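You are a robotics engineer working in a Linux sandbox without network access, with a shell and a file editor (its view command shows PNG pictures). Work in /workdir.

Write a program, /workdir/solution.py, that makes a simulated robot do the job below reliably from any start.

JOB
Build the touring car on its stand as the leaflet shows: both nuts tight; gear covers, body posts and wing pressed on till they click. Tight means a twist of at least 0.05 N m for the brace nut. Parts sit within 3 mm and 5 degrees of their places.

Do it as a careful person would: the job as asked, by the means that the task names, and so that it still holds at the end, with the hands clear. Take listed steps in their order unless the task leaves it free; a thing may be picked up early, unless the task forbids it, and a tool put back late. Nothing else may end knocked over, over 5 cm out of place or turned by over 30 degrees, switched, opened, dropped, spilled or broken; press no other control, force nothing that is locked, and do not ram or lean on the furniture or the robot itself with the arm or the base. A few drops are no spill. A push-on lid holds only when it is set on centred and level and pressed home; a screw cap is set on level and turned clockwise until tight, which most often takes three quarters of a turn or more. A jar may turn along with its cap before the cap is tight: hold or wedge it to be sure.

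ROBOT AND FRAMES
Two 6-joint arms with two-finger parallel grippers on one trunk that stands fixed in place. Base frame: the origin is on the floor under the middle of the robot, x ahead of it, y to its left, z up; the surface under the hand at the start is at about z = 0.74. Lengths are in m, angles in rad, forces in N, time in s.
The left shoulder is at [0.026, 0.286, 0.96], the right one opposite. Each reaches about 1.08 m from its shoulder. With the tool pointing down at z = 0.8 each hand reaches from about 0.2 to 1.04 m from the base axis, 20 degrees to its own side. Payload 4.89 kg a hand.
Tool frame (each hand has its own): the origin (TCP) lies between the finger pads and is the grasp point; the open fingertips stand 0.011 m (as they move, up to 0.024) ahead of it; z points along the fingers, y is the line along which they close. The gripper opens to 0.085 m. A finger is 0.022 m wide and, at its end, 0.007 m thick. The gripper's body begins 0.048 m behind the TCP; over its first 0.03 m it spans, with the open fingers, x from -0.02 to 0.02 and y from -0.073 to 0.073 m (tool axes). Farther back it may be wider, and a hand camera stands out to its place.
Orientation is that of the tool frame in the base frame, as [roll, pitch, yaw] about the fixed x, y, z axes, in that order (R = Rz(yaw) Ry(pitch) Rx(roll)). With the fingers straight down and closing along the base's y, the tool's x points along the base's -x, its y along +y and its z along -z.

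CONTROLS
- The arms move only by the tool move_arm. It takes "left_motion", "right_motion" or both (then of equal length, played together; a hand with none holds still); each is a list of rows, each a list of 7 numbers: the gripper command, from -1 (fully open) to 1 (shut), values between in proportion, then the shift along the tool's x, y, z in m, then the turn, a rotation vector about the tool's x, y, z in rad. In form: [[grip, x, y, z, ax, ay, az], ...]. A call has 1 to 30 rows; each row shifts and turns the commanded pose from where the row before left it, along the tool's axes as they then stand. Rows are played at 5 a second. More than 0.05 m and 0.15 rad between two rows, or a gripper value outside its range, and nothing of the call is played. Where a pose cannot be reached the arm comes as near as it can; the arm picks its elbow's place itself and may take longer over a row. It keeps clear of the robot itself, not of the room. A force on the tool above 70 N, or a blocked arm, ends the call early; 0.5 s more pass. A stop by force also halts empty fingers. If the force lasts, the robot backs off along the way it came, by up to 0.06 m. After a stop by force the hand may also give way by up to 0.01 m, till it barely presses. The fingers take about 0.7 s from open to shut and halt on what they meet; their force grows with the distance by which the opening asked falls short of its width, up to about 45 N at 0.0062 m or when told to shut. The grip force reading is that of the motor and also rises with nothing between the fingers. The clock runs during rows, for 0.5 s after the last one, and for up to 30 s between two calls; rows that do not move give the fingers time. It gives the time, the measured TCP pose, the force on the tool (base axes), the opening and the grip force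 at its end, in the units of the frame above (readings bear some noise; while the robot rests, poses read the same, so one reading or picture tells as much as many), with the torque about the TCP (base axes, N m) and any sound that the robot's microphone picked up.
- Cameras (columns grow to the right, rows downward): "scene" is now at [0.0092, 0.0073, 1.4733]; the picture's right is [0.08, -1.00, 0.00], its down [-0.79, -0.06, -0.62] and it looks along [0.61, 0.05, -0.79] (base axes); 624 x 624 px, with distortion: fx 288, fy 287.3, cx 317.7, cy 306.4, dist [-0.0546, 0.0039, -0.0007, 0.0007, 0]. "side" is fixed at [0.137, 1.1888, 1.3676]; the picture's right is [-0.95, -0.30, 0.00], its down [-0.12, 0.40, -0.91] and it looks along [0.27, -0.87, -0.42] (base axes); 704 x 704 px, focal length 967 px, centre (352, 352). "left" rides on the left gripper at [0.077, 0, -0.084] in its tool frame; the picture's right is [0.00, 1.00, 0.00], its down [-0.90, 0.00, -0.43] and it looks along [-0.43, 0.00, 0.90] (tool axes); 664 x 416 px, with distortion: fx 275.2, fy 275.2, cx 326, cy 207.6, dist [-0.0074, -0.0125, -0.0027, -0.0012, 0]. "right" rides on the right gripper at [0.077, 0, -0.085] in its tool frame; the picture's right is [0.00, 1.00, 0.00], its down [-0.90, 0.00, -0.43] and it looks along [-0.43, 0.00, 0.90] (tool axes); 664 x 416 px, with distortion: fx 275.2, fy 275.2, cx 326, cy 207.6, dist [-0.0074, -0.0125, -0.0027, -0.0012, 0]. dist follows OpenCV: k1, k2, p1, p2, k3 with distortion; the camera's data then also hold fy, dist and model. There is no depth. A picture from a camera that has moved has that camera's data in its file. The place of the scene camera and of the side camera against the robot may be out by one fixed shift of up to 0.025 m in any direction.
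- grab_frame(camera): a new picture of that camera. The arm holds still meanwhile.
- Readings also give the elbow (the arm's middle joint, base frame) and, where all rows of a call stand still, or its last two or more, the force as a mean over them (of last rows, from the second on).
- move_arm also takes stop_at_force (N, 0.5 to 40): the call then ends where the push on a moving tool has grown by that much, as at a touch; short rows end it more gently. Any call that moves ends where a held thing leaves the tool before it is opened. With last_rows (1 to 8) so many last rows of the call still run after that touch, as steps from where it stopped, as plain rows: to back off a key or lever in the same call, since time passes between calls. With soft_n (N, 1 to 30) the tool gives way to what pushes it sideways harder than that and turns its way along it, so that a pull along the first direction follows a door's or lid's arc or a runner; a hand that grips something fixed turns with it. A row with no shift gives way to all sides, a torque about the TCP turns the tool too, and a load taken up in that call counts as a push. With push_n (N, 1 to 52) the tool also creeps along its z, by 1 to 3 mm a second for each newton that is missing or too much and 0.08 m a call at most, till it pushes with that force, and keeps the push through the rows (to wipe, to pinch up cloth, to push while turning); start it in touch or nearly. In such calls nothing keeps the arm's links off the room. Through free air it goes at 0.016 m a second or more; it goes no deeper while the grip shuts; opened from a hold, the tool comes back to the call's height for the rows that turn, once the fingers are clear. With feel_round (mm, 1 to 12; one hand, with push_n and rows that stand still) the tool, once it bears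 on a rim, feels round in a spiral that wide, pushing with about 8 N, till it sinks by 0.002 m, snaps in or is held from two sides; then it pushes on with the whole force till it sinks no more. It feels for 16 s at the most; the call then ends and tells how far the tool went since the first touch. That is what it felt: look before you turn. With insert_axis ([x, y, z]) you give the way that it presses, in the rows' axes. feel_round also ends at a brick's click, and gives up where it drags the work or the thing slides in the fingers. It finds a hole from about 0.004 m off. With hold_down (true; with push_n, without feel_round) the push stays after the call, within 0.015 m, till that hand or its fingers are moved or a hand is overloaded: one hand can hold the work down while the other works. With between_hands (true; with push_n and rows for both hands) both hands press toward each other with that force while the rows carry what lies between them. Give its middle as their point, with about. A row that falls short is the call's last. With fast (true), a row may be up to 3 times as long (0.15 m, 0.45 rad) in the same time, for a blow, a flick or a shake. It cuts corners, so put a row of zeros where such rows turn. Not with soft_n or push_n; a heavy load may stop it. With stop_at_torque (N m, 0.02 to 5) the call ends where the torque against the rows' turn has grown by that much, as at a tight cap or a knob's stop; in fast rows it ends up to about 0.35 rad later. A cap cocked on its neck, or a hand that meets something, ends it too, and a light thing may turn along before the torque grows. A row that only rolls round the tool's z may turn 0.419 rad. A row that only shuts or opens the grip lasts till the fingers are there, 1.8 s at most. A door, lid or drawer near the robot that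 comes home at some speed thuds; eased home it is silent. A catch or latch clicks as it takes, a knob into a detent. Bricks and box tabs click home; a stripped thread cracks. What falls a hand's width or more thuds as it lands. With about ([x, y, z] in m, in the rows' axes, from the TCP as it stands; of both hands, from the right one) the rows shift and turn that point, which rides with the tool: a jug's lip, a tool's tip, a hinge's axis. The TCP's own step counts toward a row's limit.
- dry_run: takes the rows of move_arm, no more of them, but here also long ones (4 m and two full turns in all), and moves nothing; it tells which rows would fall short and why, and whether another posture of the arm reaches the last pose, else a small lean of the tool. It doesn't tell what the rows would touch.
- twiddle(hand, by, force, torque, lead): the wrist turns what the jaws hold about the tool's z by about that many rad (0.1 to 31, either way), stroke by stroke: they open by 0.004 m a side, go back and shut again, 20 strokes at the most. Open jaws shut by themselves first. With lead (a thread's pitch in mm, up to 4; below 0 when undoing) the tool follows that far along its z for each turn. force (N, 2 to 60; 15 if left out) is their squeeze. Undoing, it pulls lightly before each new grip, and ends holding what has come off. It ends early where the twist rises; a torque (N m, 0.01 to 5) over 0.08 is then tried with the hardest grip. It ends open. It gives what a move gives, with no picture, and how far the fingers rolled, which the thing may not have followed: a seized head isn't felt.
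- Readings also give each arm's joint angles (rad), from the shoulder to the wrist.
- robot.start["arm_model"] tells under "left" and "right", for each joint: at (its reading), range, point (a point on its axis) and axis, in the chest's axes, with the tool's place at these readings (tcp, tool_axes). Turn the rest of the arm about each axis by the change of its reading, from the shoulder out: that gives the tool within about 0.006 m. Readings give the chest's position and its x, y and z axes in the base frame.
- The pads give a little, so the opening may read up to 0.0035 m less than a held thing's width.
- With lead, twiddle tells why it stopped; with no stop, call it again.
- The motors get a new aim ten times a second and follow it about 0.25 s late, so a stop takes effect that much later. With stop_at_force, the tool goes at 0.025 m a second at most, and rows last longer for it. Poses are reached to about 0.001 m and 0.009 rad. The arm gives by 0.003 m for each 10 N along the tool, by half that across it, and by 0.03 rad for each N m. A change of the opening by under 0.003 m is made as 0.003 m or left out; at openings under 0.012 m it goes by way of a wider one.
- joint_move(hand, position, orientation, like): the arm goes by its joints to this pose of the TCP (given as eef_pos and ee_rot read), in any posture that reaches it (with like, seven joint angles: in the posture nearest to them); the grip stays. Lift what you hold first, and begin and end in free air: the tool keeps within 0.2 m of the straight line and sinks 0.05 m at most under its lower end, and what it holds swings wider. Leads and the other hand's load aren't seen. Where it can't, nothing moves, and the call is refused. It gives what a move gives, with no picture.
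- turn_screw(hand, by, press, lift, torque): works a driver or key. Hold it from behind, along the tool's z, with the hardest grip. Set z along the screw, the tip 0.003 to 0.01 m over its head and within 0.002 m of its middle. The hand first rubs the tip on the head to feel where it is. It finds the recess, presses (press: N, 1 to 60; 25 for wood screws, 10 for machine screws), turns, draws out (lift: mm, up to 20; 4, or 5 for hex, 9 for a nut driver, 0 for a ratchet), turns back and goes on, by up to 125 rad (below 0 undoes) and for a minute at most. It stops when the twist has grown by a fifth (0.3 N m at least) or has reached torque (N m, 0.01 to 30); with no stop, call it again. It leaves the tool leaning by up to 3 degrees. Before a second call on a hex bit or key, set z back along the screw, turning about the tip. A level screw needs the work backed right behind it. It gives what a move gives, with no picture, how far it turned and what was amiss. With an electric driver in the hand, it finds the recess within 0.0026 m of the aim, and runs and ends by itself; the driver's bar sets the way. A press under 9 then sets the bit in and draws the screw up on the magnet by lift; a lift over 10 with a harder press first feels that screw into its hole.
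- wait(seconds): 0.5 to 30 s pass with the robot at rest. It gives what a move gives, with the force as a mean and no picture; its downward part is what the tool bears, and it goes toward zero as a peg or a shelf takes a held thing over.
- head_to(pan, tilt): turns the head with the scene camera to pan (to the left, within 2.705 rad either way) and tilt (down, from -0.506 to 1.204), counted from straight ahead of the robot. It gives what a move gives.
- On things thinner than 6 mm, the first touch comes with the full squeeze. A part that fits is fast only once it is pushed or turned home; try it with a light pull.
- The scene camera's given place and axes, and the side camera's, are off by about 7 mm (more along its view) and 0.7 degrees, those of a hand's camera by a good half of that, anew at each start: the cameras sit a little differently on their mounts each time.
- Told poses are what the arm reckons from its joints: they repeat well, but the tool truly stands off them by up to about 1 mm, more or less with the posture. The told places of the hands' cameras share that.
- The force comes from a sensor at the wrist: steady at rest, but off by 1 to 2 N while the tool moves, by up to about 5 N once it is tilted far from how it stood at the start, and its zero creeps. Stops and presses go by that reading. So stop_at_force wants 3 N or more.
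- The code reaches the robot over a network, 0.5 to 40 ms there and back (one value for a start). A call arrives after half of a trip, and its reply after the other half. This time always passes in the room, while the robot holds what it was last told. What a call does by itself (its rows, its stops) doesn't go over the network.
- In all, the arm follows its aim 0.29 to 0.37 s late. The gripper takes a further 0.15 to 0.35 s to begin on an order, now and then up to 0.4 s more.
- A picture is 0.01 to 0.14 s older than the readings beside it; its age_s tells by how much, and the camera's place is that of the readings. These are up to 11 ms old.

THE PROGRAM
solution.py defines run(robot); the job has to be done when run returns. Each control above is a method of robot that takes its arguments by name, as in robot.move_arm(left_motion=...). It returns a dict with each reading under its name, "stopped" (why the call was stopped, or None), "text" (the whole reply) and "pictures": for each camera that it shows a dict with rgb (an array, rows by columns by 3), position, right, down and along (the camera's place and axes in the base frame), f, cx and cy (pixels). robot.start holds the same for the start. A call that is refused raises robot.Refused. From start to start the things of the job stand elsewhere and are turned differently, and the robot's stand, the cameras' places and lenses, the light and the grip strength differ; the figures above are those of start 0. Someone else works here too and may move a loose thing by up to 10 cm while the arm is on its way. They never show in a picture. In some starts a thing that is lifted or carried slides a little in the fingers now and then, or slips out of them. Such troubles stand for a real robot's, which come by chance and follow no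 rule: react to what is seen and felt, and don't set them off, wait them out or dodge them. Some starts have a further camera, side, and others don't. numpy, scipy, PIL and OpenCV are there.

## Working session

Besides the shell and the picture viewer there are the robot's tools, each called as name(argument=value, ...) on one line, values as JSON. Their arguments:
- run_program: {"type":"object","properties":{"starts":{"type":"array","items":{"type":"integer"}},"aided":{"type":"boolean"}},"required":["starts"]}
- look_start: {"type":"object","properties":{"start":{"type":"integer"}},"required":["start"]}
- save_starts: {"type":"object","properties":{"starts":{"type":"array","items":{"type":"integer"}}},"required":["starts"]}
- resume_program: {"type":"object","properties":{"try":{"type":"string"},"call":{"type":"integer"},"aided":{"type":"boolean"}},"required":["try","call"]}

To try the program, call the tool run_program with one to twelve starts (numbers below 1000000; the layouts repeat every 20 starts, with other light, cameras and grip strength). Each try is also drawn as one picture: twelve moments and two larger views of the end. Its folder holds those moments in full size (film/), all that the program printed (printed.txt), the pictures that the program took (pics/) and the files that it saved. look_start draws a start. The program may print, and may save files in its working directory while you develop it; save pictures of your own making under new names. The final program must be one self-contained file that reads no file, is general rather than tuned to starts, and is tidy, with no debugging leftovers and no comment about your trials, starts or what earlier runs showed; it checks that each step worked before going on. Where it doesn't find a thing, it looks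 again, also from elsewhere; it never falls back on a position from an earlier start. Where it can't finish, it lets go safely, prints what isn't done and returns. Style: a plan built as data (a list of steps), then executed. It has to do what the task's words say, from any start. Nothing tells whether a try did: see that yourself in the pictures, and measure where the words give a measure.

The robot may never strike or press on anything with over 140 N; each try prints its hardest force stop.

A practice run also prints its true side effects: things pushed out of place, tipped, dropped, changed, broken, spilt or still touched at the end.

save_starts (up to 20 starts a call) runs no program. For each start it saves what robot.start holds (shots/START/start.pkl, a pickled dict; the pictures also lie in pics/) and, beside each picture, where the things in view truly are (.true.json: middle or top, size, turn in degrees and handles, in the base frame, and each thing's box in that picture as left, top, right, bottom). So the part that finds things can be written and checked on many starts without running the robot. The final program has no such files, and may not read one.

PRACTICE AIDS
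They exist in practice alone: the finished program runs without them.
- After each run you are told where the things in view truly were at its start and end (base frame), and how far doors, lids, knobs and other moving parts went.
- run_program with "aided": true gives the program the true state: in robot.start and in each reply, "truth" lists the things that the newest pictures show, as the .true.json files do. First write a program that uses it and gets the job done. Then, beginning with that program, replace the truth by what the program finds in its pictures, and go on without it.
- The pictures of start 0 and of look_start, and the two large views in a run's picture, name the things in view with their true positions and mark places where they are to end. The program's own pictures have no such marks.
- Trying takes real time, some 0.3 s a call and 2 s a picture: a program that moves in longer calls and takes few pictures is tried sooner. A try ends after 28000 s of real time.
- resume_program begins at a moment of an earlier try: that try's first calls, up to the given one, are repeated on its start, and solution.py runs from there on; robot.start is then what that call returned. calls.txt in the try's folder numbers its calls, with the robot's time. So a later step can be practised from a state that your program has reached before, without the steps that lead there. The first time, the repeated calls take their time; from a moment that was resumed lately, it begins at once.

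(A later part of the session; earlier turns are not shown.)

```bash
cd /workdir && cat src/a_geom.py src/c_view.py src/x_debug.py
```

```text
import collections
import functools
import itertools
import math
from dataclasses import dataclass

import cv2
import numpy as np
from scipy.optimize import least_squares
from scipy.spatial import ConvexHull, KDTree
from scipy.spatial.transform import Rotation

# ---------------------------------------------------------------------------
# Poses are 4 x 4 matrices; lengths are in mm, angles in rad.
# ---------------------------------------------------------------------------

X, Y, Z = np.eye(3)
DEG = math.pi / 180


def unit(v):
    return v / np.linalg.norm(v, axis=-1, keepdims=True)


def cross(a, b):
    return np.array([a[1] * b[2] - a[2] * b[1], a[2] * b[0] - a[0] * b[2], a[0] * b[1] - a[1] * b[0]])


def turn(axis, angle):
    return cv2.Rodrigues(np.asarray(axis, float) * angle)[0]


def rotvec(rot):
    return Rotation.from_matrix(rot[:3, :3]).as_rotvec()


def pose_of(at=(0, 0, 0), rot=None):
    pose = np.eye(4)
    pose[:3, 3] = at
    if rot is not None:
        pose[:3, :3] = rot
    return pose


def inverse(pose):
    return pose_of(-pose[:3, :3].T @ pose[:3, 3], pose[:3, :3].T)


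def moved(pose, points):
    return np.asarray(points, float) @ pose[:3, :3].T + pose[:3, 3]


def shifted(pose, by):
    return pose_of(pose[:3, 3] + by, pose[:3, :3])


def nudged(pose, step):
    """The pose after a shift step[:3] and a turn step[3:], both in its own axes."""
    return pose @ pose_of(step[:3], turn(step[3:], 1.0))


def offset(start, end):
    """The step that nudges start onto end."""
    between = inverse(start) @ end
    return np.r_[between[:3, 3], rotvec(between)]


def heading(pose):
    return math.atan2(pose[1, 0], pose[0, 0])


def angle_between(a, b):
    return math.atan2(math.hypot(*cross(a, b)), np.dot(a, b))


def swing(a, b):
    """The least rotation that takes direction a to direction b."""
    axis = np.cross(a, b)
    if np.linalg.norm(axis) < 1e-9:
        axis = np.cross(a, X if abs(a[0]) < 0.9 else Y)
    return turn(unit(axis), angle_between(a, b))


# ---------------------------------------------------------------------------
# Shapes: unions of convex solids
# ---------------------------------------------------------------------------

@dataclass
class Solid:
    corners: np.ndarray
    colour: str
    traced: bool = True  # its edges show well in pictures


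def box(xs, ys, zs, colour, traced=True):
    return Solid(np.array(list(itertools.product(xs, ys, zs)), float), colour, traced)


def prism(outline, axis, span, colour, traced=True):
    """A convex outline drawn out along axis 0, 1 or 2."""
    return Solid(np.array([np.insert(np.array(p, float), axis, s) for p in outline for s in span]), colour, traced)


def rod(axis, centre, profile, colour, traced=True):
    """A turned solid; profile lists (place along the axis, diameter)."""
    sides = 24 if max(d for _, d in profile) > 9 else 16
    angles = np.arange(sides) * 2 * math.pi / sides
    ring = np.c_[np.cos(angles), np.sin(angles)] / (1 + math.cos(math.pi / sides))
    return Solid(np.vstack([np.insert(ring * d + centre, axis, s, axis=1) for s, d in profile]), colour, traced)


def mirrored(solids, axis):
    flip = 1 - 2 * np.eye(3)[axis]
    return solids + [Solid(s.corners * flip, s.colour, s.traced) for s in solids]


def squashed(shape, frame, factor):
    """The shape, shrunk by the factor along the y axis of the frame."""
    squash = frame @ np.diag([1, factor, 1, 1]) @ inverse(frame)
    return Shape([Solid(moved(squash, s.corners), s.colour, s.traced) for s in shape.solids])


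def within(points, low, high):
    inside = (points > low) & (points < high)
    return points[inside[:, 0] & inside[:, 1] & inside[:, 2]]


def faces_and_edges(corners):
    """The face planes of a convex solid and its edges (two ends, two faces)."""
    hull = ConvexHull(corners)
    same = np.abs(hull.equations[:, None] - hull.equations[None]).max(axis=2) < 1e-6
    first, face = np.unique(same.argmax(axis=1), return_inverse=True)
    edges = [(*corners[np.delete(hull.simplices[i], k)], face[i], face[j])
             for i, around in enumerate(hull.neighbors) for k, j in enumerate(around) if face[i] < face[j]]
    return hull.equations[first], edges


class Shape:
    """Convex solids with sample points along their edges, which are rounded by the fillet; marks are the rims
    of holes in a face."""

    def __init__(self, solids, marks=(), spacing=1.5, fillet=0.45):
        self.solids, self.marks = solids, marks
        self.corners = np.vstack([s.corners for s in solids])
        ends = np.cumsum([0] + [len(s.corners) for s in solids])
        self.spans = [slice(a, b) for a, b in zip(ends, ends[1:])]
        self.low, self.high = self.corners.min(axis=0), self.corners.max(axis=0)
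        self.middle = (self.low + self.high) / 2
        self.radius = np.linalg.norm(self.corners - self.middle, axis=1).max()
        planes, samples, self.first_plane = [], [], []
        for k, solid in enumerate(solids):
            faces, edges = faces_and_edges(solid.corners)
            self.first_plane.append(len(planes))
            for a, b, i, j in edges if solid.traced else ():
                length = np.linalg.norm(b - a)
                count = max(1, round(length / spacing))
                shared = [*(b - a) / length, *faces[i, :3], *faces[j, :3], k, len(planes) + i, len(planes) + j]
                samples += [[*point, *shared] for point in a + np.outer((np.arange(count) + 0.5) / count, b - a)]
            planes += list(faces)
        self.planes = np.array(planes)
        self.faces = np.split(self.planes, self.first_plane[1:])
        self.centres = np.array([s.corners.mean(axis=0) for s in solids])
        self.radii = np.array([np.linalg.norm(s.corners - c, axis=1).max() for s, c in zip(solids, self.centres)])
        self.bounds = np.array([(s.corners.min(axis=0), s.corners.max(axis=0)) for s in solids])
        samples = np.array(samples).reshape(-1, 15)
        samples = samples[~self._seams(samples)]
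        for centre, normal, diameter in marks:
            frame = swing(Z, np.array(normal, float))
            rim = [np.r_[centre + frame @ [math.cos(a), math.sin(a), 0] * diameter / 2,
                         frame @ [-math.sin(a), math.cos(a), 0], normal, np.zeros(3), -1, -1, -1]
                   for a in np.arange(0, 2 * math.pi, spacing / diameter)]
            samples = np.vstack([samples, rim])
        self.points, self.tangents, self.normals_a, self.normals_b = np.split(samples[:, :12], 4, axis=1)
        self.outline = np.vstack([self.corners, self.points])
        self.owner = samples[:, 12].astype(int)  #dbg
        self.plane_ids = samples[:, 13:].astype(int)  #dbg
        cosines = np.einsum('ij,ij->i', self.normals_a, self.normals_b)
        self.rounded = cosines > math.cos(24 * DEG)
        inset = (np.sqrt(2 / (1 + cosines.clip(-0.3))) - 1) * self.normals_b.any(axis=1)
        self.traces = self.points - fillet * inset[:, None] * unit(self.normals_a + self.normals_b)

    def _seams(self, samples):
        """Which samples lie where one face runs on flush into another of the same colour."""
        points, tangents, first, second = np.split(samples[:, :12], 4, axis=1)
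        colours = np.array([s.colour for s in self.solids])
        alike = colours[samples[:, 12].astype(int)][:, None] == colours[None]
        seam = self.distances(points).min(axis=1, initial=1) < -0.05
        for normal, other in ((first, second), (second, first)):
            onward = np.cross(tangents, normal)
            onward *= np.sign(np.einsum('ij,ij->i', onward, other))[:, None]
            under = (self.distances(points + 0.2 * onward - 0.03 * normal) < 0) & alike
            over = self.distances(points + 0.2 * onward + 0.03 * normal) < 0
            seam |= under.any(axis=1) & ~over.any(axis=1)
        return seam

    def distances(self, points):
        """A lower bound of the signed distance from each point to each solid."""
        return np.maximum.reduceat(points @ self.planes[:, :3].T + self.planes[:, 3], self.first_plane, axis=1)

    def nearest(self, points, limit):
        """The least of these distances, or the limit."""
        points = within(points, self.low - limit, self.high + limit)
        least = limit
        if len(points):
            close = (self.bounds[:, 0] < points.max(axis=0) + limit) & (self.bounds[:, 1] > points.min(axis=0) - limit)
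            for k in np.flatnonzero(close.all(axis=1)):
                near = within(points, self.bounds[k, 0] - limit, self.bounds[k, 1] + limit)
                if len(near):
                    least = min(least, (self.faces[k][:, :3] @ near.T + self.faces[k][:, 3:]).max(axis=0).min())
        return least

    def hides(self, eye, points, slack=0.4):
        """Which points lie behind a solid as seen from the eye."""
        rays, to_solids = points - eye, self.centres - eye
        lengths = np.linalg.norm(rays, axis=1)
        cones = np.sqrt(np.maximum(np.sum(to_solids ** 2, axis=1) - self.radii ** 2, 0))
        passing = to_solids @ rays.T >= np.where(cones > 0, cones, -np.inf)[:, None] * lengths
        hidden = np.zeros(len(points), bool)
        for k in np.flatnonzero(passing.any(axis=1)):
            index, planes = np.flatnonzero(passing[k] & ~hidden), self.faces[k]
            slope = planes[:, :3] @ rays[index].T + 1e-12
            crossing = -(planes[:, :3] @ eye + planes[:, 3] + 0.02)[:, None] / slope
            enter, leave = np.where(slope < 0, crossing, 0).max(axis=0), np.where(slope > 0, crossing, 9).min(axis=0)
            hidden[index] = (enter < leave) & (enter < 1 - slack / lengths[index])
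        return hidden

    def edges_seen(self, eye):
        """The indices of the samples that make an edge in a picture taken from the eye."""
        rays = unit(self.points - eye)
        a = np.einsum('ij,ij->i', rays, self.normals_a) < 0
        b = np.einsum('ij,ij->i', rays, self.normals_b) < 0
        lengthwise = np.abs(np.einsum('ij,ij->i', rays, self.tangents)) > 0.95
        index = np.flatnonzero(np.where(self.rounded, a != b, a | b) & ~lengthwise)
        return index[~self.hides(eye, self.points[index])]


def gap(shape, pose, things, limit, enough=0):
    """The least distance, up to the limit, between the shape at that pose and the things (shape, pose).
    An overlap is negative and is measured only until it is deeper than enough."""
    least, to_shape = limit, inverse(pose)
    between = to_shape @ np.array([at for _, at in things])
    middles, halves = np.array([(other.middle, other.high - other.middle) for other, _ in things]).swapaxes(0, 1)[..., None]
    apart = np.abs((between[:, :3, :3] @ middles)[..., 0] + between[:, :3, 3] - shape.middle)
    spare = apart - (np.abs(between[:, :3, :3]) @ halves)[..., 0] - (shape.high - shape.middle)
    for k in np.flatnonzero(spare.max(axis=1) < limit):
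        other = things[k][0]
        least = min(least, shape.nearest(moved(between[k], other.points), max(least, 0)))
        if least >= enough:
            least = min(least, other.nearest(moved(inverse(between[k]), shape.outline), max(least, 0)))
        if least < enough:
            break
    return least
# ---------------------------------------------------------------------------
# Pictures, and fitting a shape to the edges in them
# ---------------------------------------------------------------------------

def told_pose(picture):
    u, _, vt = np.linalg.svd(np.array([picture['right'], picture['down'], picture['along']]).T)
    return pose_of(np.array(picture['position']) * 1000, u @ vt)


# Each colour's palest and deepest tint against the mat's (log red/green, log blue/green), how far a pixel may
# stray to the side of these, and the range of its log brightness.
COLOURS = dict(
    purple=((0.08, 0.17), (0.66, 1.24), 0.12, (-1.6, 0.7)),
    yellow=((0.13, -0.48), (0.36, -2.4), 0.12, (-1.3, 0.9)),
    brass=((0.08, -0.28), (0.37, -1.35), 0.125, (-1.6, 0.7)),
    orange=((0.62, -0.08), (0.82, -1.9), 0.25, (-1.6, 0.9)),
    cream=((0.044, -0.066), (0.15, -0.23), 0.045, (-0.7, 0.7)),
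    red=((0.36, 0.07), (2.7, 0.48), 0.2, (-1.8, 0.8)),
    green=((-0.33, -0.27), (-3.5, -2.6), 0.33, (-2.1, 0.7)),
    teal=((-0.36, 0.01), (-2.0, 0.04), 0.16, (-1.5, 0.7)),
    blue=((-0.1, 0.22), (-0.8, 1.24), 0.22, (-1.6, 0.7)),
    white=((0.014, 0.029), (0.075, 0.163), 0.04, (-0.7, 2.0)),
    grey=((0.007, 0.028), (0.048, 0.192), 0.055, (-1.5, -0.02)),
    black=((0.0, 0.0), (0.075, 0.3), 0.12, (-9.0, -0.45)),
)


def ramp(values, middle, width):
    return (0.5 + (values - middle) / width).clip(0, 1)


class View:
    """A picture of a hand's camera; clear marks the pixels that the fingers leave free."""

    def __init__(self, picture, hand):
        self.hand, self.rgb = hand, np.asarray(picture['rgb'], np.uint8)
        self.focal = np.array([picture['f'], picture.get('fy', picture['f'])])
        self.centre = np.array([picture['cx'], picture['cy']])
        self.dist = np.array(picture.get('dist', np.zeros(5)), float)
        self.tool = told_pose(picture) @ inverse(hand.told_mount)
        self.size = np.array(self.rgb.shape[1::-1])
        fingers = np.zeros(self.rgb.shape[:2], np.uint8)
        for solid in gripper_shape(round(np.clip(hand.opening, 0, OPEN))).solids:
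            fill(fingers, self.project(moved(inverse(hand.mount), solid.corners)), 1)
        margin = 5 if hand.calibrated else 41
        self.clear = cv2.dilate(fingers, np.ones((margin, margin), np.uint8)) == 0
        self.tints, self.maps = None, {}

    @property
    def pose(self):
        return self.tool @ self.hand.mount

    def project(self, points):
        """Pixels of points given in the camera's frame; far outside the picture for those it can't see."""
        flat = (points[:, :2] / np.maximum(points[:, 2:], 1e-3)).clip(-9, 9)
        k1, k2, p1, p2, _ = self.dist
        r2 = np.minimum(np.square(flat).sum(axis=1, keepdims=True), 2.8)
        skew = np.array([p2, p1])
        return (flat * (1 + r2 * (k1 + k2 * r2) + 2 * flat @ skew[:, None]) + r2 * skew) * self.focal + self.centre

    def pixels(self, points):
        return self.project(moved(inverse(self.pose), points))

    def shows(self, pixels, margin=3):
        inside = ((pixels >= margin) & (pixels < self.size - 1 - margin)).all(axis=1)
        column, row = np.rint(pixels[inside]).astype(int).T
        inside[inside] = self.clear[row, column]
        return inside

    def colour(self, name):
        """How much each pixel looks like that colour (0 to 255)."""
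        if self.tints is None:
            logs = np.log(cv2.GaussianBlur(self.rgb.astype(np.float32), (0, 0), 0.7) / self.hand.mat_colour + 0.05)
            tints = np.stack([logs[..., 0] - logs[..., 1], logs[..., 2] - logs[..., 1], logs.max(axis=2)])
            mat = tints[:, (np.hypot(tints[0], tints[1]) < 0.025) & (tints[2] > -0.6)]
            if mat.shape[1] > 8000:
                tints -= (np.median(mat, axis=1) - [0, 0, 0.05])[:, None, None]
            self.tints = tints.astype(np.float16)
        if name not in self.maps:
            pale, deep, stray, (darkest, brightest) = COLOURS[name]
            red, blue, light = self.tints.astype(np.float32) - np.float32([*pale, 0])[:, None, None]
            a, b = unit(np.subtract(deep, pale)).tolist()
            along, aside = red * a + blue * b, np.abs(red * b - blue * a)
            likeness = (ramp(along, 0, 0.5 * stray) * ramp(-along, -math.dist(pale, deep), stray)
                        * ramp(-aside, -stray, 0.8 * stray) * ramp(light, darkest, 0.3) * ramp(-light, -brightest, 0.3))
            self.maps[name] = (255 * likeness).astype(np.uint8)
        return self.maps[name]

    def edges(self):
        """For eight directions, how clearly an edge runs that way near each pixel, against its surroundings."""
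        smooth = cv2.GaussianBlur(self.rgb.astype(np.float32), (0, 0), 0.6)
        right, down = (cv2.Scharr(smooth, -1, *order, scale=1 / 32) for order in ((1, 0), (0, 1)))
        products = [(a * b).sum(axis=2) for a, b in ((down, down), (right, down), (right, right))]
        maps = []
        for angle in np.arange(8) * math.pi / 8:
            c, s = math.cos(angle), math.sin(angle)
            across = products[0] * c * c - products[1] * 2 * c * s + products[2] * s * s
            square = np.maximum(across - 4 * (products[0] + products[2] - across), 0)
            normal = cv2.line(np.zeros((3, 3), np.uint8), *[(1 - k * round(s), 1 + k * round(c)) for k in (-1, 1)], 1)
            crest = square / (square + 64) * (across >= cv2.dilate(across, normal))
            near = np.minimum(cv2.GaussianBlur(crest, (0, 0), 1.3) * 3.3, 1)
            maps.append(((near - 0.7 * cv2.blur(near, (15, 15)) - 0.1) * self.clear).astype(np.float16))
        return np.pad(maps, ((0, 0), (1, 1), (1, 1)))

    def ground_point(self, pixel, height):
        """Where the ray through the pixel meets the level plane at that height."""
        matrix = np.array([[self.focal[0], 0, self.centre[0]], [0, self.focal[1], self.centre[1]], [0, 0, 1]])
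        flat = cv2.undistortPoints(np.array([[pixel]], float), matrix, self.dist)[0, 0]
        ray, eye = self.pose[:3, :3] @ [*flat, 1], self.pose[:3, 3]
        return eye + ray * (height - eye[2]) / min(ray[2], -1e-3)


def fill(canvas, pixels, value):
    cv2.fillConvexPoly(canvas, cv2.convexHull((pixels * 16).astype(np.int32)), value, cv2.LINE_8, 4)


def find_edges(image, pixels, normals, reach):
    """For each pixel the signed way along its normal to the likeliest edge, and that edge's strength."""
    step = 0.5 if reach < 5 else 1.0
    ways = np.arange(-reach - 1 - step, reach + 1 + step + 0.01, step)
    spots = pixels[:, None] + ways[None, :, None] * normals[:, None]
    along = normals[:, None, ::-1] * [1, -1]
    profile = sum(cv2.remap(image, (spots + s * along).astype(np.float32), None, cv2.INTER_CUBIC,
                            borderMode=cv2.BORDER_REPLICATE).astype(np.float32) for s in (-1, 0, 1)) / 3
    slope = np.linalg.norm(profile[:, 2:] - profile[:, :-2], axis=2) / (2 * step)
    left, middle, right = slope[:, :-2], slope[:, 1:-1], slope[:, 2:]
    ways = ways[2:-2]
    merit = np.where((middle >= left) & (middle > right), middle * np.exp(-(ways / reach) ** 2), 0)
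    rows, best = np.arange(len(pixels)), merit.argmax(axis=1)
    left, middle, right = left[rows, best], middle[rows, best], right[rows, best]
    fine = (0.5 * (right - left) / np.maximum(2 * middle - left - right, 1e-6)).clip(-0.5, 0.5)
    return ways[best] + fine * step, np.where(merit[rows, best] > 0, middle, 0)


def edges_in_view(shape, pose, view, others):
    """The shape's edge samples that the view shows, given other shapes at their poses."""
    eye = view.pose[:3, 3]
    index = shape.edges_seen(moved(inverse(pose), eye))
    index = index[view.shows(view.pixels(moved(pose, shape.points[index])))]
    for other, at in others:
        to_other = inverse(at)
        index = index[~other.hides(moved(to_other, eye), moved(to_other @ pose, shape.points[index]))]
    return index


def edge_rows(shape, pose, view, index, reach):
    """Linear equations for a step of the pose that brings these edge samples onto the picture's edges."""
    local = inverse(view.pose) @ pose
    points = moved(local, shape.traces[index])
    pixels = view.project(points)
    rates = np.stack([view.project(points + 0.01 * axis) - pixels for axis in local[:3, :3].T], axis=2) * 100
    normals = unit(np.einsum('ijk,ik->ij', rates, shape.tangents[index]))[:, ::-1] * [1, -1]
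    pull = np.einsum('ij,ijk->ik', normals, rates)
    return np.c_[pull, np.cross(shape.points[index], pull)], *find_edges(view.rgb, pixels, normals, reach)


def fit(shape, pose, views, spread, others=(), axes=np.eye(3), reaches=(4, 3, 2, 1.5, 1.5)):
    """The pose that matches the pictures' edges, and how well each edge sample agrees (0 to 1).
    spread says how far the shape's middle may shift along the axes and turn about them."""
    to_axes = axes.T @ pose[:3, :3]
    stiffness = np.block([[to_axes, to_axes @ np.cross(np.eye(3), shape.middle).T], [np.zeros((3, 3)), to_axes]])
    stiffness /= np.array(spread)[:, None]
    start, prior = pose, stiffness.T @ stiffness
    for turn_number, reach in enumerate(reaches):
        if turn_number % 2 == 0:
            seen = [(view, edges_in_view(shape, pose, view, others)) for view in views]
        found = [edge_rows(shape, pose, view, index, reach) for view, index in seen if len(index)]
        if not found:
            return start, np.zeros(1)
        rows, ways, strength = map(np.concatenate, zip(*found))
        step = np.zeros(6)
        for scale in (0.8, 0.5, 0.35, 0.3):
            miss = (ways - rows @ step) / max(scale * reach, 0.7)
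            weight = strength ** 2 / (strength ** 2 + 64) / (1 + miss ** 2) ** 2
            step = np.linalg.solve(rows.T @ (rows * weight[:, None]) + prior,
                                   rows.T @ (weight * ways) + prior @ offset(pose, start))
        pose = nudged(pose, step)
    return pose, weight


def grid(*spans):
    """The points of a grid about zero; each span is a half length and a step."""
    return np.array(list(itertools.product(*[np.linspace(-half, half, 2 * round(half / step) + 1) for half, step in spans])))


def sweep(shape, poses, shifts, views, others, count):
    """Of all these poses under all these shifts, so many that match the views' edges best, no two of them alike."""
    found = []
    for pose in poses:
        scores = np.zeros(len(shifts))
        for view in views:
            eye, index = inverse(view.pose), edges_in_view(shape, pose, view, others)
            stride = len(index) // 160 + 1
            points = moved(eye @ pose, shape.traces[index[::stride]])
            runs = view.project(points + shape.tangents[index[::stride]] @ (eye @ pose)[:3, :3].T) - view.project(points)
            ways = np.rint(np.arctan2(runs[:, 1], runs[:, 0]) * 8 / math.pi).astype(int) % 8
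            pixels = view.project((points + (shifts @ eye[:3, :3].T)[:, None]).reshape(-1, 3))
            column, row = np.rint(pixels + 1).clip(0, view.size + 1).astype(int).T.reshape(2, len(shifts), -1)
            scores += view.edges[ways, row, column].sum(axis=1, dtype=float) * stride
        found += [(scores[k], shifted(pose, shifts[k])) for k in np.argsort(-scores)[:30]]
    best, corners = [], shape.corners[::len(shape.corners) // 12 + 1]
    for _, pose in sorted(found, key=lambda pair: -pair[0]):
        if len(best) < count and all(np.abs(moved(pose, corners) - moved(other, corners)).max() > 2.5 for other in best):
            best.append(pose)
    return best
import pickle, time, copy
STATE = dict(clock=0, calls=0, log=[], file=None, builder=None, truth={})
def fmt(v):
    if isinstance(v, (float, np.floating)): return f'{v:.2f}' if abs(v) < 10 else f'{v:.1f}'
    if isinstance(v, np.ndarray): return '[' + ' '.join(f'{x:.1f}' for x in v.ravel()) + ']'
    if isinstance(v, (list, tuple)): return '(' + ' '.join(fmt(x) for x in v) + ')'
    return str(v)
def note(*a):
    if STATE['file']: print(f"{STATE['calls']:4d} {STATE['clock']:5.0f}", *map(fmt, a), file=STATE['file'], flush=True)
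def heard(reply): return [l for l in reply['text'].split('\n') if 'heard' in l or 'stopped' in l]
def where(bench, kind, pose):
    p = inverse(bench.mat) @ pose
    return moved(p, kind.shape.middle), round(angle_between(p[:3, 2], Z) / DEG), round(heading(p) / DEG)
def slid(kind, tool, a, b):
    a, b = inverse(tool) @ a, inverse(tool) @ b
    return moved(b, kind.shape.middle) - moved(a, kind.shape.middle), rotvec(b @ inverse(a))[1] / DEG
def describe(m):
    g = m.grasp.tool; tip = g[:3, 3] + g[:3, 2] * tip_reach(m.grasp.width)
    return (f"{m.hand.side} {'aside' if m.aside else 'seat'} c{m.grasp.cost:.1f} w{m.grasp.width:.0f}+{m.opening - m.grasp.width:.0f}/{m.release - m.grasp.width:.0f}"
            f" tip{fmt(tip)} lean {lean(m.pose @ g) / DEG:.0f}/{lean(m.target @ g) / DEG:.0f} pull {np.linalg.norm(m.pull):.0f}")
def shape_name(shape):
    return 'CHASSIS' if shape is CHASSIS else 'FIXTURES' if shape is FIXTURES else [n for n, s in SHAPES.items() if s is shape][0]
def keep(tag, views, items):
    b = STATE['builder']
    if b is None: return
    if len(STATE['log']) % 10 == 9: store(False)
    STATE['log'].append(dict(tag=tag, call=STATE['calls'], views=[v.info for v in views], items=[(shape_name(s), p) for s, p in items],
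        car=b.bench.car, mat=b.bench.mat, parts=[(p.kind.name, p.pose, p.fitted) for p in b.bench.parts],
        hands={h.side: dict(mount=h.mount, told_mount=h.told_mount, mat_colour=h.mat_colour, pose=h.pose, asked=h.asked) for h in b.hands}))
def store(say=True):
    pickle.dump(dict(log=STATE['log'], truth=STATE['truth'], start={k: v for k, v in STATE['start'].items()}), open('log.pkl', 'wb'))
    if say: note('cpu', time.process_time(), 'real', time.time() - STATE['t0'])
def watch(robot, builder):
    STATE.update(file=open('notes.txt', 'w'), builder=builder, start=robot.start, t0=time.time())
    class Spy:
        start, Refused = robot.start, robot.Refused
        def __getattr__(self, name):
            def call(**k):
                r = getattr(robot, name)(**k); STATE['calls'] += 1; STATE['clock'] = r.get('clock', STATE['clock'])
                if name == 'grab_frame' and 'truth' in r: STATE['truth'][STATE['calls']] = r['truth']
                return r
            return call
    for h in builder.hands: h.robot = Spy()
    old = View.__init__
    def init(self, picture, hand):
        old(self, picture, hand)
        self.info = dict(call=STATE['calls'], side=hand.side, opening=hand.opening, picture={k: v for k, v in picture.items() if k != 'rgb'})
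    View.__init__ = init
    import builtins
    def tee(*a, **k):
        builtins.print(*a, **k)
        if 'file' not in k: note('!!', *a)
    globals()['print'] = tee
def last_look(builder):
    try:
        c = builder.bench.car[:3, 3] + 50 * Z; h = builder.hands[0]
        keep('end', builder.look_from(h, [builder.outlook(h, c, b, s, 250) for b, s in ((0, 45), (0, 0), (-60, 45))]), builder.bench.things())
        builder.park(h)
    except Exception as e:
        note('last look failed', repr(e))
    finally:
        store()
```

```bash
cd /workdir && cat tmp/st2.py && python tmp/st2.py 019 | cut -c1-230 | head -150
```

```text
import sys,glob,re,collections,numpy as np
np.set_printoptions(precision=1,suppress=True,linewidth=200)
num=lambda s:[float(x) for x in re.findall(r'-?\d+\.?\d*',s)]
S=collections.defaultdict(lambda:collections.defaultdict(list))
for f in sorted(glob.glob(f'runs/{sys.argv[1]}*/notes.txt')):
    key=None; k=f.split('start')[1].split('/')[0]
    for l in open(f):
        t=l[11:].rstrip()
        if re.match(r'^[a-z]+ \(',t): key=t; first=True
        elif t.strip().startswith('down'):
            v=num(t)
            if first: S[key]['down'].append([v[0],v[4],v[5]])
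            first=False; S[key]['seq'].append(f'{k}:{v[0]:.1f}' )
        elif t.strip().startswith('felt'):
            v=num(t); S[key]['felt'].append([v[0],v[4],v[5]]); S[key]['seq'][-1]+=f'>{v[0]:.1f}({v[4]:.1f},{v[5]:.1f})'
        elif t.strip().startswith('seated'):
            v=np.array(num(t)).reshape(-1,6); b=v[np.argmax(v[:,5]+2*v[:,4]+0.15*(np.arange(len(v))==0))]; S[key]['seated'].append(b)
for key,d in S.items():
    if len(sys.argv)>2 and not any(w in key for w in sys.argv[2:]): continue
    D=np.array(d['down']); s=np.array(d['seated']).reshape(-1,6)
    print(key,f"n={len(D)} direct {np.mean(D[:,0]<0.8):.0%} h={np.median(D[D[:,0]<0.8,0]) if (D[:,0]<0.8).any() else 0:.1f}", 'seated med',np.median(s[:,:4],0) if len(s) else '', 'max',np.abs(s[:,:4]).max(0) if len(s) else '', 'minscore',(s[:,5]+2*s[:,4]).min().round(2) if len(s) else '')
    print('     ',' '.join(x for x in d['seq'] if '>' in x))
battery (14 -35 22) n=13 direct 62% h=-0.3 seated med [ 0.1 -0.2 -0.6  0.8] max [0.5 0.8 0.8 4.5] minscore 1.8
      202:7.9>3.9(-1.3,1.5) 202:8.8>3.6(-0.6,0.3) 202:8.6>3.8(-2.8,-1.5) 202:4.4>1.4(3.4,-1.0) 211:2.5>-1.4(-0.1,-0.7) 213:4.0>-0.3(-2.0,1.0) 218:4.8>1.1(-1.9,-1.8)
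brace (14 -35 41) n=11 direct 91% h=0.3 seated med [-0.1 -0.3  0.   1.2] max [0.4 0.6 0.4 1.6] minscore 1.75
      214:1.5>1.3(0.6,-1.3)
nut (-32 -35 45) n=11 direct 64% h=-1.1 seated med  max  minscore 
      210:1.6>-1.9(0.6,0.6) 211:2.3>-1.5(-1.2,0.8) 217:1.4>-1.2(0.6,0.0) 218:1.9>-1.6(-0.5,-0.8)
nut (60 -35 45) n=11 direct 82% h=-0.3 seated med  max  minscore 
      210:1.4>-0.9(1.2,-0.4) 212:1.8>-1.4(2.3,1.0)
control (-16.5 33 22) n=12 direct 42% h=-0.3 seated med [-0.2 -0.3 -0.4  1. ] max [0.9 0.5 0.6 1.7] minscore 1.68
      202:4.1>-0.6(-1.3,0.4) 208:3.2>-0.5(-2.2,-1.7) 212:3.8>-0.8(-1.0,0.1) 214:4.3>0.3(-0.1,-1.5) 215:4.1>0.0(-2.7,-1.2) 217:3.2>-1.5(-3.7,-1.1) 218:3.5>-0.9(-3.8,-0.2)
servo (-55.3 33 22) n=13 direct 46% h=0.3 seated med [-0.4 -0.2 -0.1  3.1] max [0.9 0.6 0.4 3.8] minscore 1.58
      202:6.6>2.2(-2.4,-0.2) 208:3.1>-1.3(-2.9,0.5) 210:6.9>3.1(-2.6,-0.4) 210:7.5>2.8(-2.3,0.7) 210:6.6>2.4(0.1,1.9) 213:5.0>-1.0(-1.6,-0.5) 214:5.6>3.9(-2.1,-0.8) 214:8.2>4.0(-1.6,-1.0) 214:4.5>3.7(-1.6,-0.5) 215:7.4>2.9(-1.1,-0
receiver (-56 -35 22) n=11 direct 73% h=-0.9 seated med [ 0.1 -0.1 -1.   1.4] max [1.  0.6 1.  3.3] minscore 1.82
      202:3.6>-1.0(0.4,-0.7) 212:3.7>-0.8(0.8,0.4) 214:4.6>-0.4(-2.2,1.7)
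motor (30 27.1 41.6) n=12 direct 67% h=-0.8 seated med [ 0.3 -0.3 -0.6  2.1] max [0.9 0.6 1.  2.8] minscore 1.56
      210:6.8>3.0(3.1,-2.9) 210:7.2>3.4(-4.3,-1.2) 210:10.5>3.5(-0.9,2.6) 211:0.9>-1.0(1.9,2.4) 215:1.2>-0.4(3.1,-1.0) 218:1.8>-0.6(-0.4,-0.4)
axle (-100 0 41.6) n=12 direct 92% h=-0.6 seated med [ 0.4 -0.1 -0.3  0.3] max [0.4 1.  0.6 0.4] minscore 1.12
      215:11.4>-3.2(0.1,-0.3)
axle (100 0 41.6) n=11 direct 82% h=-0.4 seated med [ 0.4  0.4 -0.3  0.3] max [0.5 0.6 0.7 0.8] minscore 1.14
      212:2.8>-0.8(-1.0,1.0) 214:4.8>-0.8(0.9,0.9)
shaft (0 0 41.5) n=12 direct 25% h=0.6 seated med [0.7 0.2 0.3 0.1] max [1.  0.5 0.7 0.4] minscore 1.65
      202:2.8>0.5(1.9,-0.0) 205:1.1>0.9(-1.3,0.8) 210:5.8>-0.6(2.6,0.2) 211:1.2>0.9(1.4,-0.8) 212:1.4>0.8(1.0,-0.8) 213:1.0>0.8(0.9,-0.6) 214:1.3>0.9(-0.8,-0.3) 215:6.4>0.6(0.6,-1.1) 217:0.8>-0.7(0.9,0.1)
cover (-100 0 46.8) n=13 direct 62% h=-0.9 seated med [ 0.1 -0.2 -0.8  0.7] max [0.7 0.4 0.9 1.1] minscore 1.94
      205:2.0>0.2(-0.2,-0.7) 205:3.3>0.2(0.2,-0.8) 214:7.0>6.8(3.4,-4.4) 214:6.5>6.2(4.4,-6.4) 214:6.1>5.8(6.8,-8.9) 214:7.4>7.2(-0.1,-3.4) 214:7.5>7.3(9.5,-9.1) 214:7.6>7.1(3.3,-13.9) 214:4.7>1.2(0.5,-2.1) 214:5.4>1.7(-0.2,-1.2) 
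cover (100 0 46.8) n=11 direct 36% h=-1.2 seated med [ 0.1 -0.1 -1.   0.5] max [0.4 0.5 1.2 0.9] minscore 2.02
      202:1.0>-1.5(0.4,-1.5) 205:0.9>-1.6(3.6,-0.8) 208:3.5>1.3(1.3,-2.2) 208:4.2>0.2(1.3,-0.9) 208:2.5>0.6(-0.5,1.7) 210:3.5>1.4(-0.2,0.4) 210:0.8>0.3(0.1,-0.0) 210:5.1>0.5(-0.1,0.1) 213:1.1>-1.7(1.6,-0.9) 215:1.5>-1.6(1.5,-2.7) 
deck (0 0 61.5) n=13 direct 0% h=0.0 seated med [0.2 0.1 1.2 1.2] max [0.7 0.8 1.5 3.4] minscore 1.63
      202:15.0>3.4(-0.6,0.6) 202:13.0>3.3(-1.1,-0.0) 202:14.7>3.6(-0.8,0.4) 202:1.9>1.8(0.4,0.2) 205:1.8>1.6(-1.3,-0.2) 208:13.0>1.6(-0.8,0.4) 210:1.9>1.8(-0.6,-0.2) 211:1.9>1.7(-0.6,-0.9) 212:11.8>2.0(0.6,-0.1) 213:1.6>1.5(-1.0,-
post (-131 0 64.5) n=10 direct 20% h=-0.0 seated med [ 0.3 -0.3  0.6  0.7] max [0.8 0.7 0.8 1. ] minscore 1.65
      205:7.4>0.6(0.3,0.1) 208:6.1>-1.3(-1.1,-0.1) 210:2.5>0.1(0.7,-1.4) 212:7.3>-0.0(-0.1,0.4) 213:8.0>1.3(0.1,-2.3) 217:6.1>-1.0(-2.5,-2.5) 218:7.3>0.4(-0.2,-0.5)
post (131 0 64.5) n=10 direct 40% h=0.3 seated med [-0.2 -0.2  0.8  0.2] max [0.7 0.7 1.1 1.1] minscore 1.51
      202:6.5>-0.8(0.7,0.2) 205:6.3>0.1(1.4,2.3) 208:6.0>-1.5(1.5,0.3) 212:6.5>-0.8(0.9,-0.4) 217:6.2>-0.5(0.4,-0.2) 218:6.2>-0.7(0.5,-0.1)
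wing (152 0 51) n=9 direct 0% h=0.0 seated med [-1.3 -0.1  0.2  2.4] max [1.4 0.4 1.3 3. ] minscore 0.4
      205:8.6>0.2(-1.6,-0.3) 208:10.5>0.1(-3.5,0.2) 210:9.4>-0.0(-1.1,0.5) 211:10.4>1.7(-2.2,0.6) 212:8.4>-0.0(-1.1,0.5) 213:8.4>-0.3(-0.8,0.5) 214:11.7>-5.8(5.1,-3.6) 217:11.4>1.4(-2.8,0.3) 218:11.5>2.5(-2.2,-0.1) 218:11.4>3.6(-1
bumper (-151.5 0 22) n=11 direct 0% h=0.0 seated med [-0.1 -0.1  0.2  0.8] max [0.7 0.3 0.9 1.6] minscore 1.8
      205:17.2>10.6(-1.4,0.5) 205:16.5>4.8(-2.5,1.6) 205:8.5>-0.9(-2.1,-1.8) 208:17.7>0.1(-0.5,0.1) 210:17.6>0.7(-0.6,1.1) 211:18.7>5.5(-0.3,2.6) 211:19.8>9.3(-0.8,3.1) 211:19.9>10.1(-0.0,4.2) 211:17.6>-0.6(-0.7,0.7) 212:18.1>5.5(
```

```bash
cd /workdir && cat tmp/exp_bumper.py; for k in 208 210 213 211; do echo == $k; sed -n '/^ *[0-9]* *[0-9]* bumper (/,$p' runs/019_start$k/notes.txt | cut -c1-200 | head -24; done; ls runs/019_start208
```

```text
def run(robot):
    builder = Builder(robot); watch(robot, builder)
    builder.take_stock()
    bench = builder.bench
    part = [p for p in bench.parts if p.kind.name == 'bumper'][0]
    variants = [(30, 0, 9, 8), (30, 0, 9, 17), (30, 0, 7, 17), (26, 15, 7, 8), (26, 15, 7, 17), (30, 0, 9, 12), (29, 0, 10, 25)]
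    builder.locate(part); move = Planner(bench, builder.hands, part).aside(); builder.take(part, move, False); builder.lay_down(move.hand, move.target, move.release)
    for y, ln, depth, squeeze in variants:
        try:
            builder.locate(part)
            found = None
            for s in (1, -1):
                along = np.array([0, -s * math.sin(ln * DEG), -math.cos(ln * DEG)])
                frame = np.c_[cross(X, along), X, along]
                tool = pose_of(np.array([-1.5, s * y, 16 - depth]) - along * tip_reach(25), frame)
                for hand in builder.hands:
                    for flip in (np.eye(4), HALF_TURN):
                        t = part.pose @ tool @ flip
                        if arm_room(hand, [t, backed(t)], bench, bench.obstacles(but=part)) and finger_room([t, backed(t)], 25, bench.obstacles(but=part), (12, 7))[1] < 12:
                            c = hand.strain(t)
                            if not found or c < found[0]: found = (c, hand, tool @ flip)
            if not found: note('no way', y, ln); continue
            _, hand, tool = found
            start = part.pose
            move = Move(hand, part.pose, Grasp(tool, 25, 0), 37, np.zeros(3), None, 35, True)
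            grip = hand.grip
            hand.grip = lambda o: grip(25 - squeeze if o == 17 else o)
            note('VARIANT', y, ln, depth, squeeze)
            builder.take(part, move, False)
            hand.grip = grip
            for _ in range(2):
                r = hand.robot.grab_frame(camera=hand.side)
                for t in r['truth']:
                    if 'bumper' in t['name']: note('   truth', np.array(t['centre']) * 1000 - moved(hand.pose @ hand.load.taken, part.kind.shape.middle), t['tilt'], t['yaw'] - heading(hand.pose @ hand.load.taken) / DEG, hand.opening)
                hand.go(shifted(hand.aim, 60 * Z)); hand.go(shifted(hand.aim, -60 * Z)); hand.robot.wait(seconds=4)
            builder.lay_down(hand, start, 37)
        except Trouble as e:
            note('trouble', e)
            for h in builder.hands: h.__dict__.pop('grip', None); builder.recover(h)
    builder.leave(); store()
== 208
 761  1855 bumper (-151.5 0 22)
 769  1870   located bumper 0.78 ([-233.4 -132.0 9.2] 0 90) (0.36 0.00)
 769  1870   move left seat c4.6 w25+12/8 tip[-1.5 30.0 7.0] lean 0/0 pull 0
 774  1885     before grasp (([-0.4 0.2 0.0] 0.04 0.54 0.92) ([-0.4 0.2 0.0] 0.04 0.54 0.92))
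 778  1891     gripped 18.9 of 25 off [-0.4 -0.6 0.4] [0.0 0.0 -0.5] [-0.2 -0.8 -0.5]
 781  1894     load ([1.0 -0.0 -0.0] -0.00) 0.51 102
 784  1903     left (stopped in row 9 (left hand): the force on the tool changed by as much as was asked; the commanded pose now lies on the row's line, as far along as the tool got) [-0.5 -0.7 -0.1]
 786  1904     car [-0.7 0.0 2.1] [-0.2 0.1 0.2] 0.41 460
 786  1904     load ([0.9 0.8 -0.0] 0.00) 0.25 103
 788  1907     down 17.7 off [-0.2 -0.1 0.0] [-0.0 0.2] [-0.3 -0.2 -0.7]
 789  1911     feel 3 5 [-0.3 0.3 -17.5] [-0.3 0.0 1.3] ( [-0.0002, 0.0, -0.0174]  it sank and bears again, or is held from two side)
 789  1911     felt 0.14 off [-0.2 -0.2 0.3] [-0.5 0.1]
 798  1925     car [0.0 -0.3 0.1] [-0.0 0.2 0.2] 0.41 1501
 798  1925     seated (([-0.1 -0.2 0.3] 0.84 0.50 0.87) ([-0.1 -0.2 0.3] 0.84 0.50 0.87) ([-0.1 -0.2 0.4] 0.82 0.50 0.87))
 798  1925 !! The car is built.
 798  1925 cpu 131.6 real 3513.2
 806  1946 cpu 131.8 real 3544.7
== 210
 823  2035 bumper (-151.5 0 22)
 831  2050   located bumper 0.79 ([-317.9 -101.4 8.3] 0 -158) (0.21 0.00)
 831  2050   move left seat c4.6 w25+12/8 tip[-1.5 30.0 7.0] lean 0/0 pull 0
 836  2065     before grasp (([0.0 0.1 0.0] 0.08 0.46 0.89) ([0.0 0.1 0.0] 0.08 0.46 0.89))
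 840  2071     gripped 18.9 of 25 off [-0.4 0.2 0.3] [0.2 0.0 -0.2] [-0.7 -0.3 0.7]
 843  2074     load ([0.3 0.1 -0.0] -0.01) 0.64 101
 848  2087     car [1.0 -1.0 0.1] [-0.2 -0.1 0.2] 0.27 418
 848  2087     load ([0.5 -0.9 0.0] 0.00) 0.28 103
 850  2089     down 17.6 off [0.1 -0.1 0.3] [-0.2 0.6] [0.3 -0.4 1.0]
 851  2095     feel 3 5 [0.6 0.1 -17.1] [-0.2 0.2 3.6] ( [0.0004, 0.0002, -0.0169]  it sank and bears again, or is held from two side)
 851  2095     felt 0.67 off [-0.3 0.2 0.6] [-0.6 1.1]
 861  2110     car [-0.2 -1.1 -0.4] [0.1 0.1 0.2] 0.37 1628
 861  2110     seated (([-0.6 -0.1 0.8] 0.75 0.52 0.85) ([-0.6 -0.1 0.8] 0.75 0.52 0.85) ([-0.6 -0.1 0.8] 0.75 0.52 0.85))
 861  2110 !! The car is built.
 861  2110 cpu 137.3 real 3992.7
 870  2134 cpu 137.6 real 4022.0
== 213
 849  2018 bumper (-151.5 0 22)
 857  2034   located bumper 0.82 ([-231.7 -135.1 7.9] 0 90) (0.16 0.00)
 857  2034   move left seat c4.6 w25+12/8 tip[-1.5 30.0 7.0] lean 0/0 pull 0
 862  2048     before grasp (([-0.1 0.0 0.0] 0.01 0.65 0.92) ([-0.1 0.0 0.0] 0.01 0.65 0.92))
 864  2052     gripped 18.9 of 25 off [0.1 0.1 0.2] [-0.2 -0.1 -0.2] [0.7 1.2 0.5]
 867  2054     load ([0.8 0.6 -0.0] -0.00) 0.52 119
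 872  2065     car [0.6 -1.9 -0.7] [0.0 -0.1 0.2] 0.35 476
 872  2065     load ([1.0 0.2 -0.0] -0.00) 0.37 118
 874  2067     down 17.6 off [0.1 -0.0 -0.1] [-0.5 -0.2] [0.9 2.3 0.2]
 875  2071     feel 3 5 [-0.1 0.2 -16.8] [0.7 1.6 2.3] ( [-0.0001, 0.0006, -0.0168]  it sank and bears again, or is held from two side)
 875  2071     felt 0.78 off [0.5 -0.0 0.5] [-0.9 -0.3]
 886  2087     car [0.0 -0.8 0.1] [-0.1 0.0 -0.2] 0.50 1555
 886  2087     seated (([-0.1 -0.3 0.2] 1.60 0.54 0.87) ([-0.1 -0.3 0.2] 1.60 0.54 0.87) ([-0.1 -0.3 0.3] 1.60 0.54 0.87))
 886  2087 !! The car is built.
 886  2087 cpu 149.5 real 3314.3
 894  2109 cpu 149.8 real 3340.7
== 211
 779  1843 bumper (-151.5 0 22)
 787  1859   located bumper 0.81 ([-232.2 -132.7 8.9] 0 90) (0.50 0.00)
 787  1859   move left seat c4.6 w25+12/8 tip[-1.5 30.0 7.0] lean 0/0 pull 0
 792  1872     before grasp (([-0.6 0.3 0.0] 0.12 0.72 0.92) ([-0.6 0.3 0.0] 0.12 0.72 0.92))
 795  1878     gripped 18.8 of 25 off [-0.3 0.2 -0.2] [0.2 -0.2 -0.1] [-0.2 -0.2 0.6]
 798  1880     load ([0.9 0.9 -0.0] -0.00) 0.50 106
 803  1891     car [0.4 -0.8 0.6] [-0.3 -0.1 0.5] 0.47 510
 803  1891     load ([0.4 -1.0 -0.0] -0.00) 0.24 121
 805  1893     down 18.7 off [0.1 -0.1 -0.0] [0.2 1.0] [0.3 -0.9 0.6]
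 806  1900     feel 3 5 [2.5 -0.3 -14.1] [1.9 -0.5 4.3] ( [0.0026, -0.0001, -0.014]  it sank and bears again, or is held from two side)
 806  1900     felt 5.47 off [0.2 1.6 1.7] [-0.3 2.6]
 808  1903     car [-0.1 0.2 -0.4] [-0.1 -0.0 0.3] 0.47 533
 808  1903     load ([0.6 -0.4 0.0] 0.00) 0.28 126
 810  1905     down 19.8 off [-0.0 0.1 -0.1] [0.1 0.1] [-0.3 -0.9 0.8]
 811  1911     feel 4 5 [4.0 0.0 -11.4] [0.7 -0.3 4.0] ( [0.0043, 0.0003, -0.0115]  it sank and bears again, or is held from two side)
 811  1911     felt 9.31 off [-0.2 1.8 1.4] [-0.8 3.1]
 813  1913     car [-0.0 -0.1 0.1] [-0.1 -0.0 0.0] 0.49 527
 813  1913     load ([0.2 -0.5 -0.0] -0.00) 0.21 123
 815  1915     down 19.9 off [0.2 -0.2 0.2] [-0.2 0.3] [0.8 -0.1 1.3]
 816  1924     feel 5 5 [4.6 -0.7 -10.4] [1.1 0.2 4.4] ( [0.0047, -0.0005, -0.0102]  it sank and bears again, or is held from two side)
 816  1924     felt 10.1 off [-0.3 1.0 0.9] [-0.0 4.2]
 817  1926 !! Trying again: the bumper does not go into its seat.
 822  1936     load ([-0.3 -0.3 -0.0] -0.00) 0.19 123
 827  1944     laid ([14.1 -220.3 12.4] 0 1)
calls.txt
film
film.png
log.pkl
notes.txt
pics
printed.txt
solution.py
```

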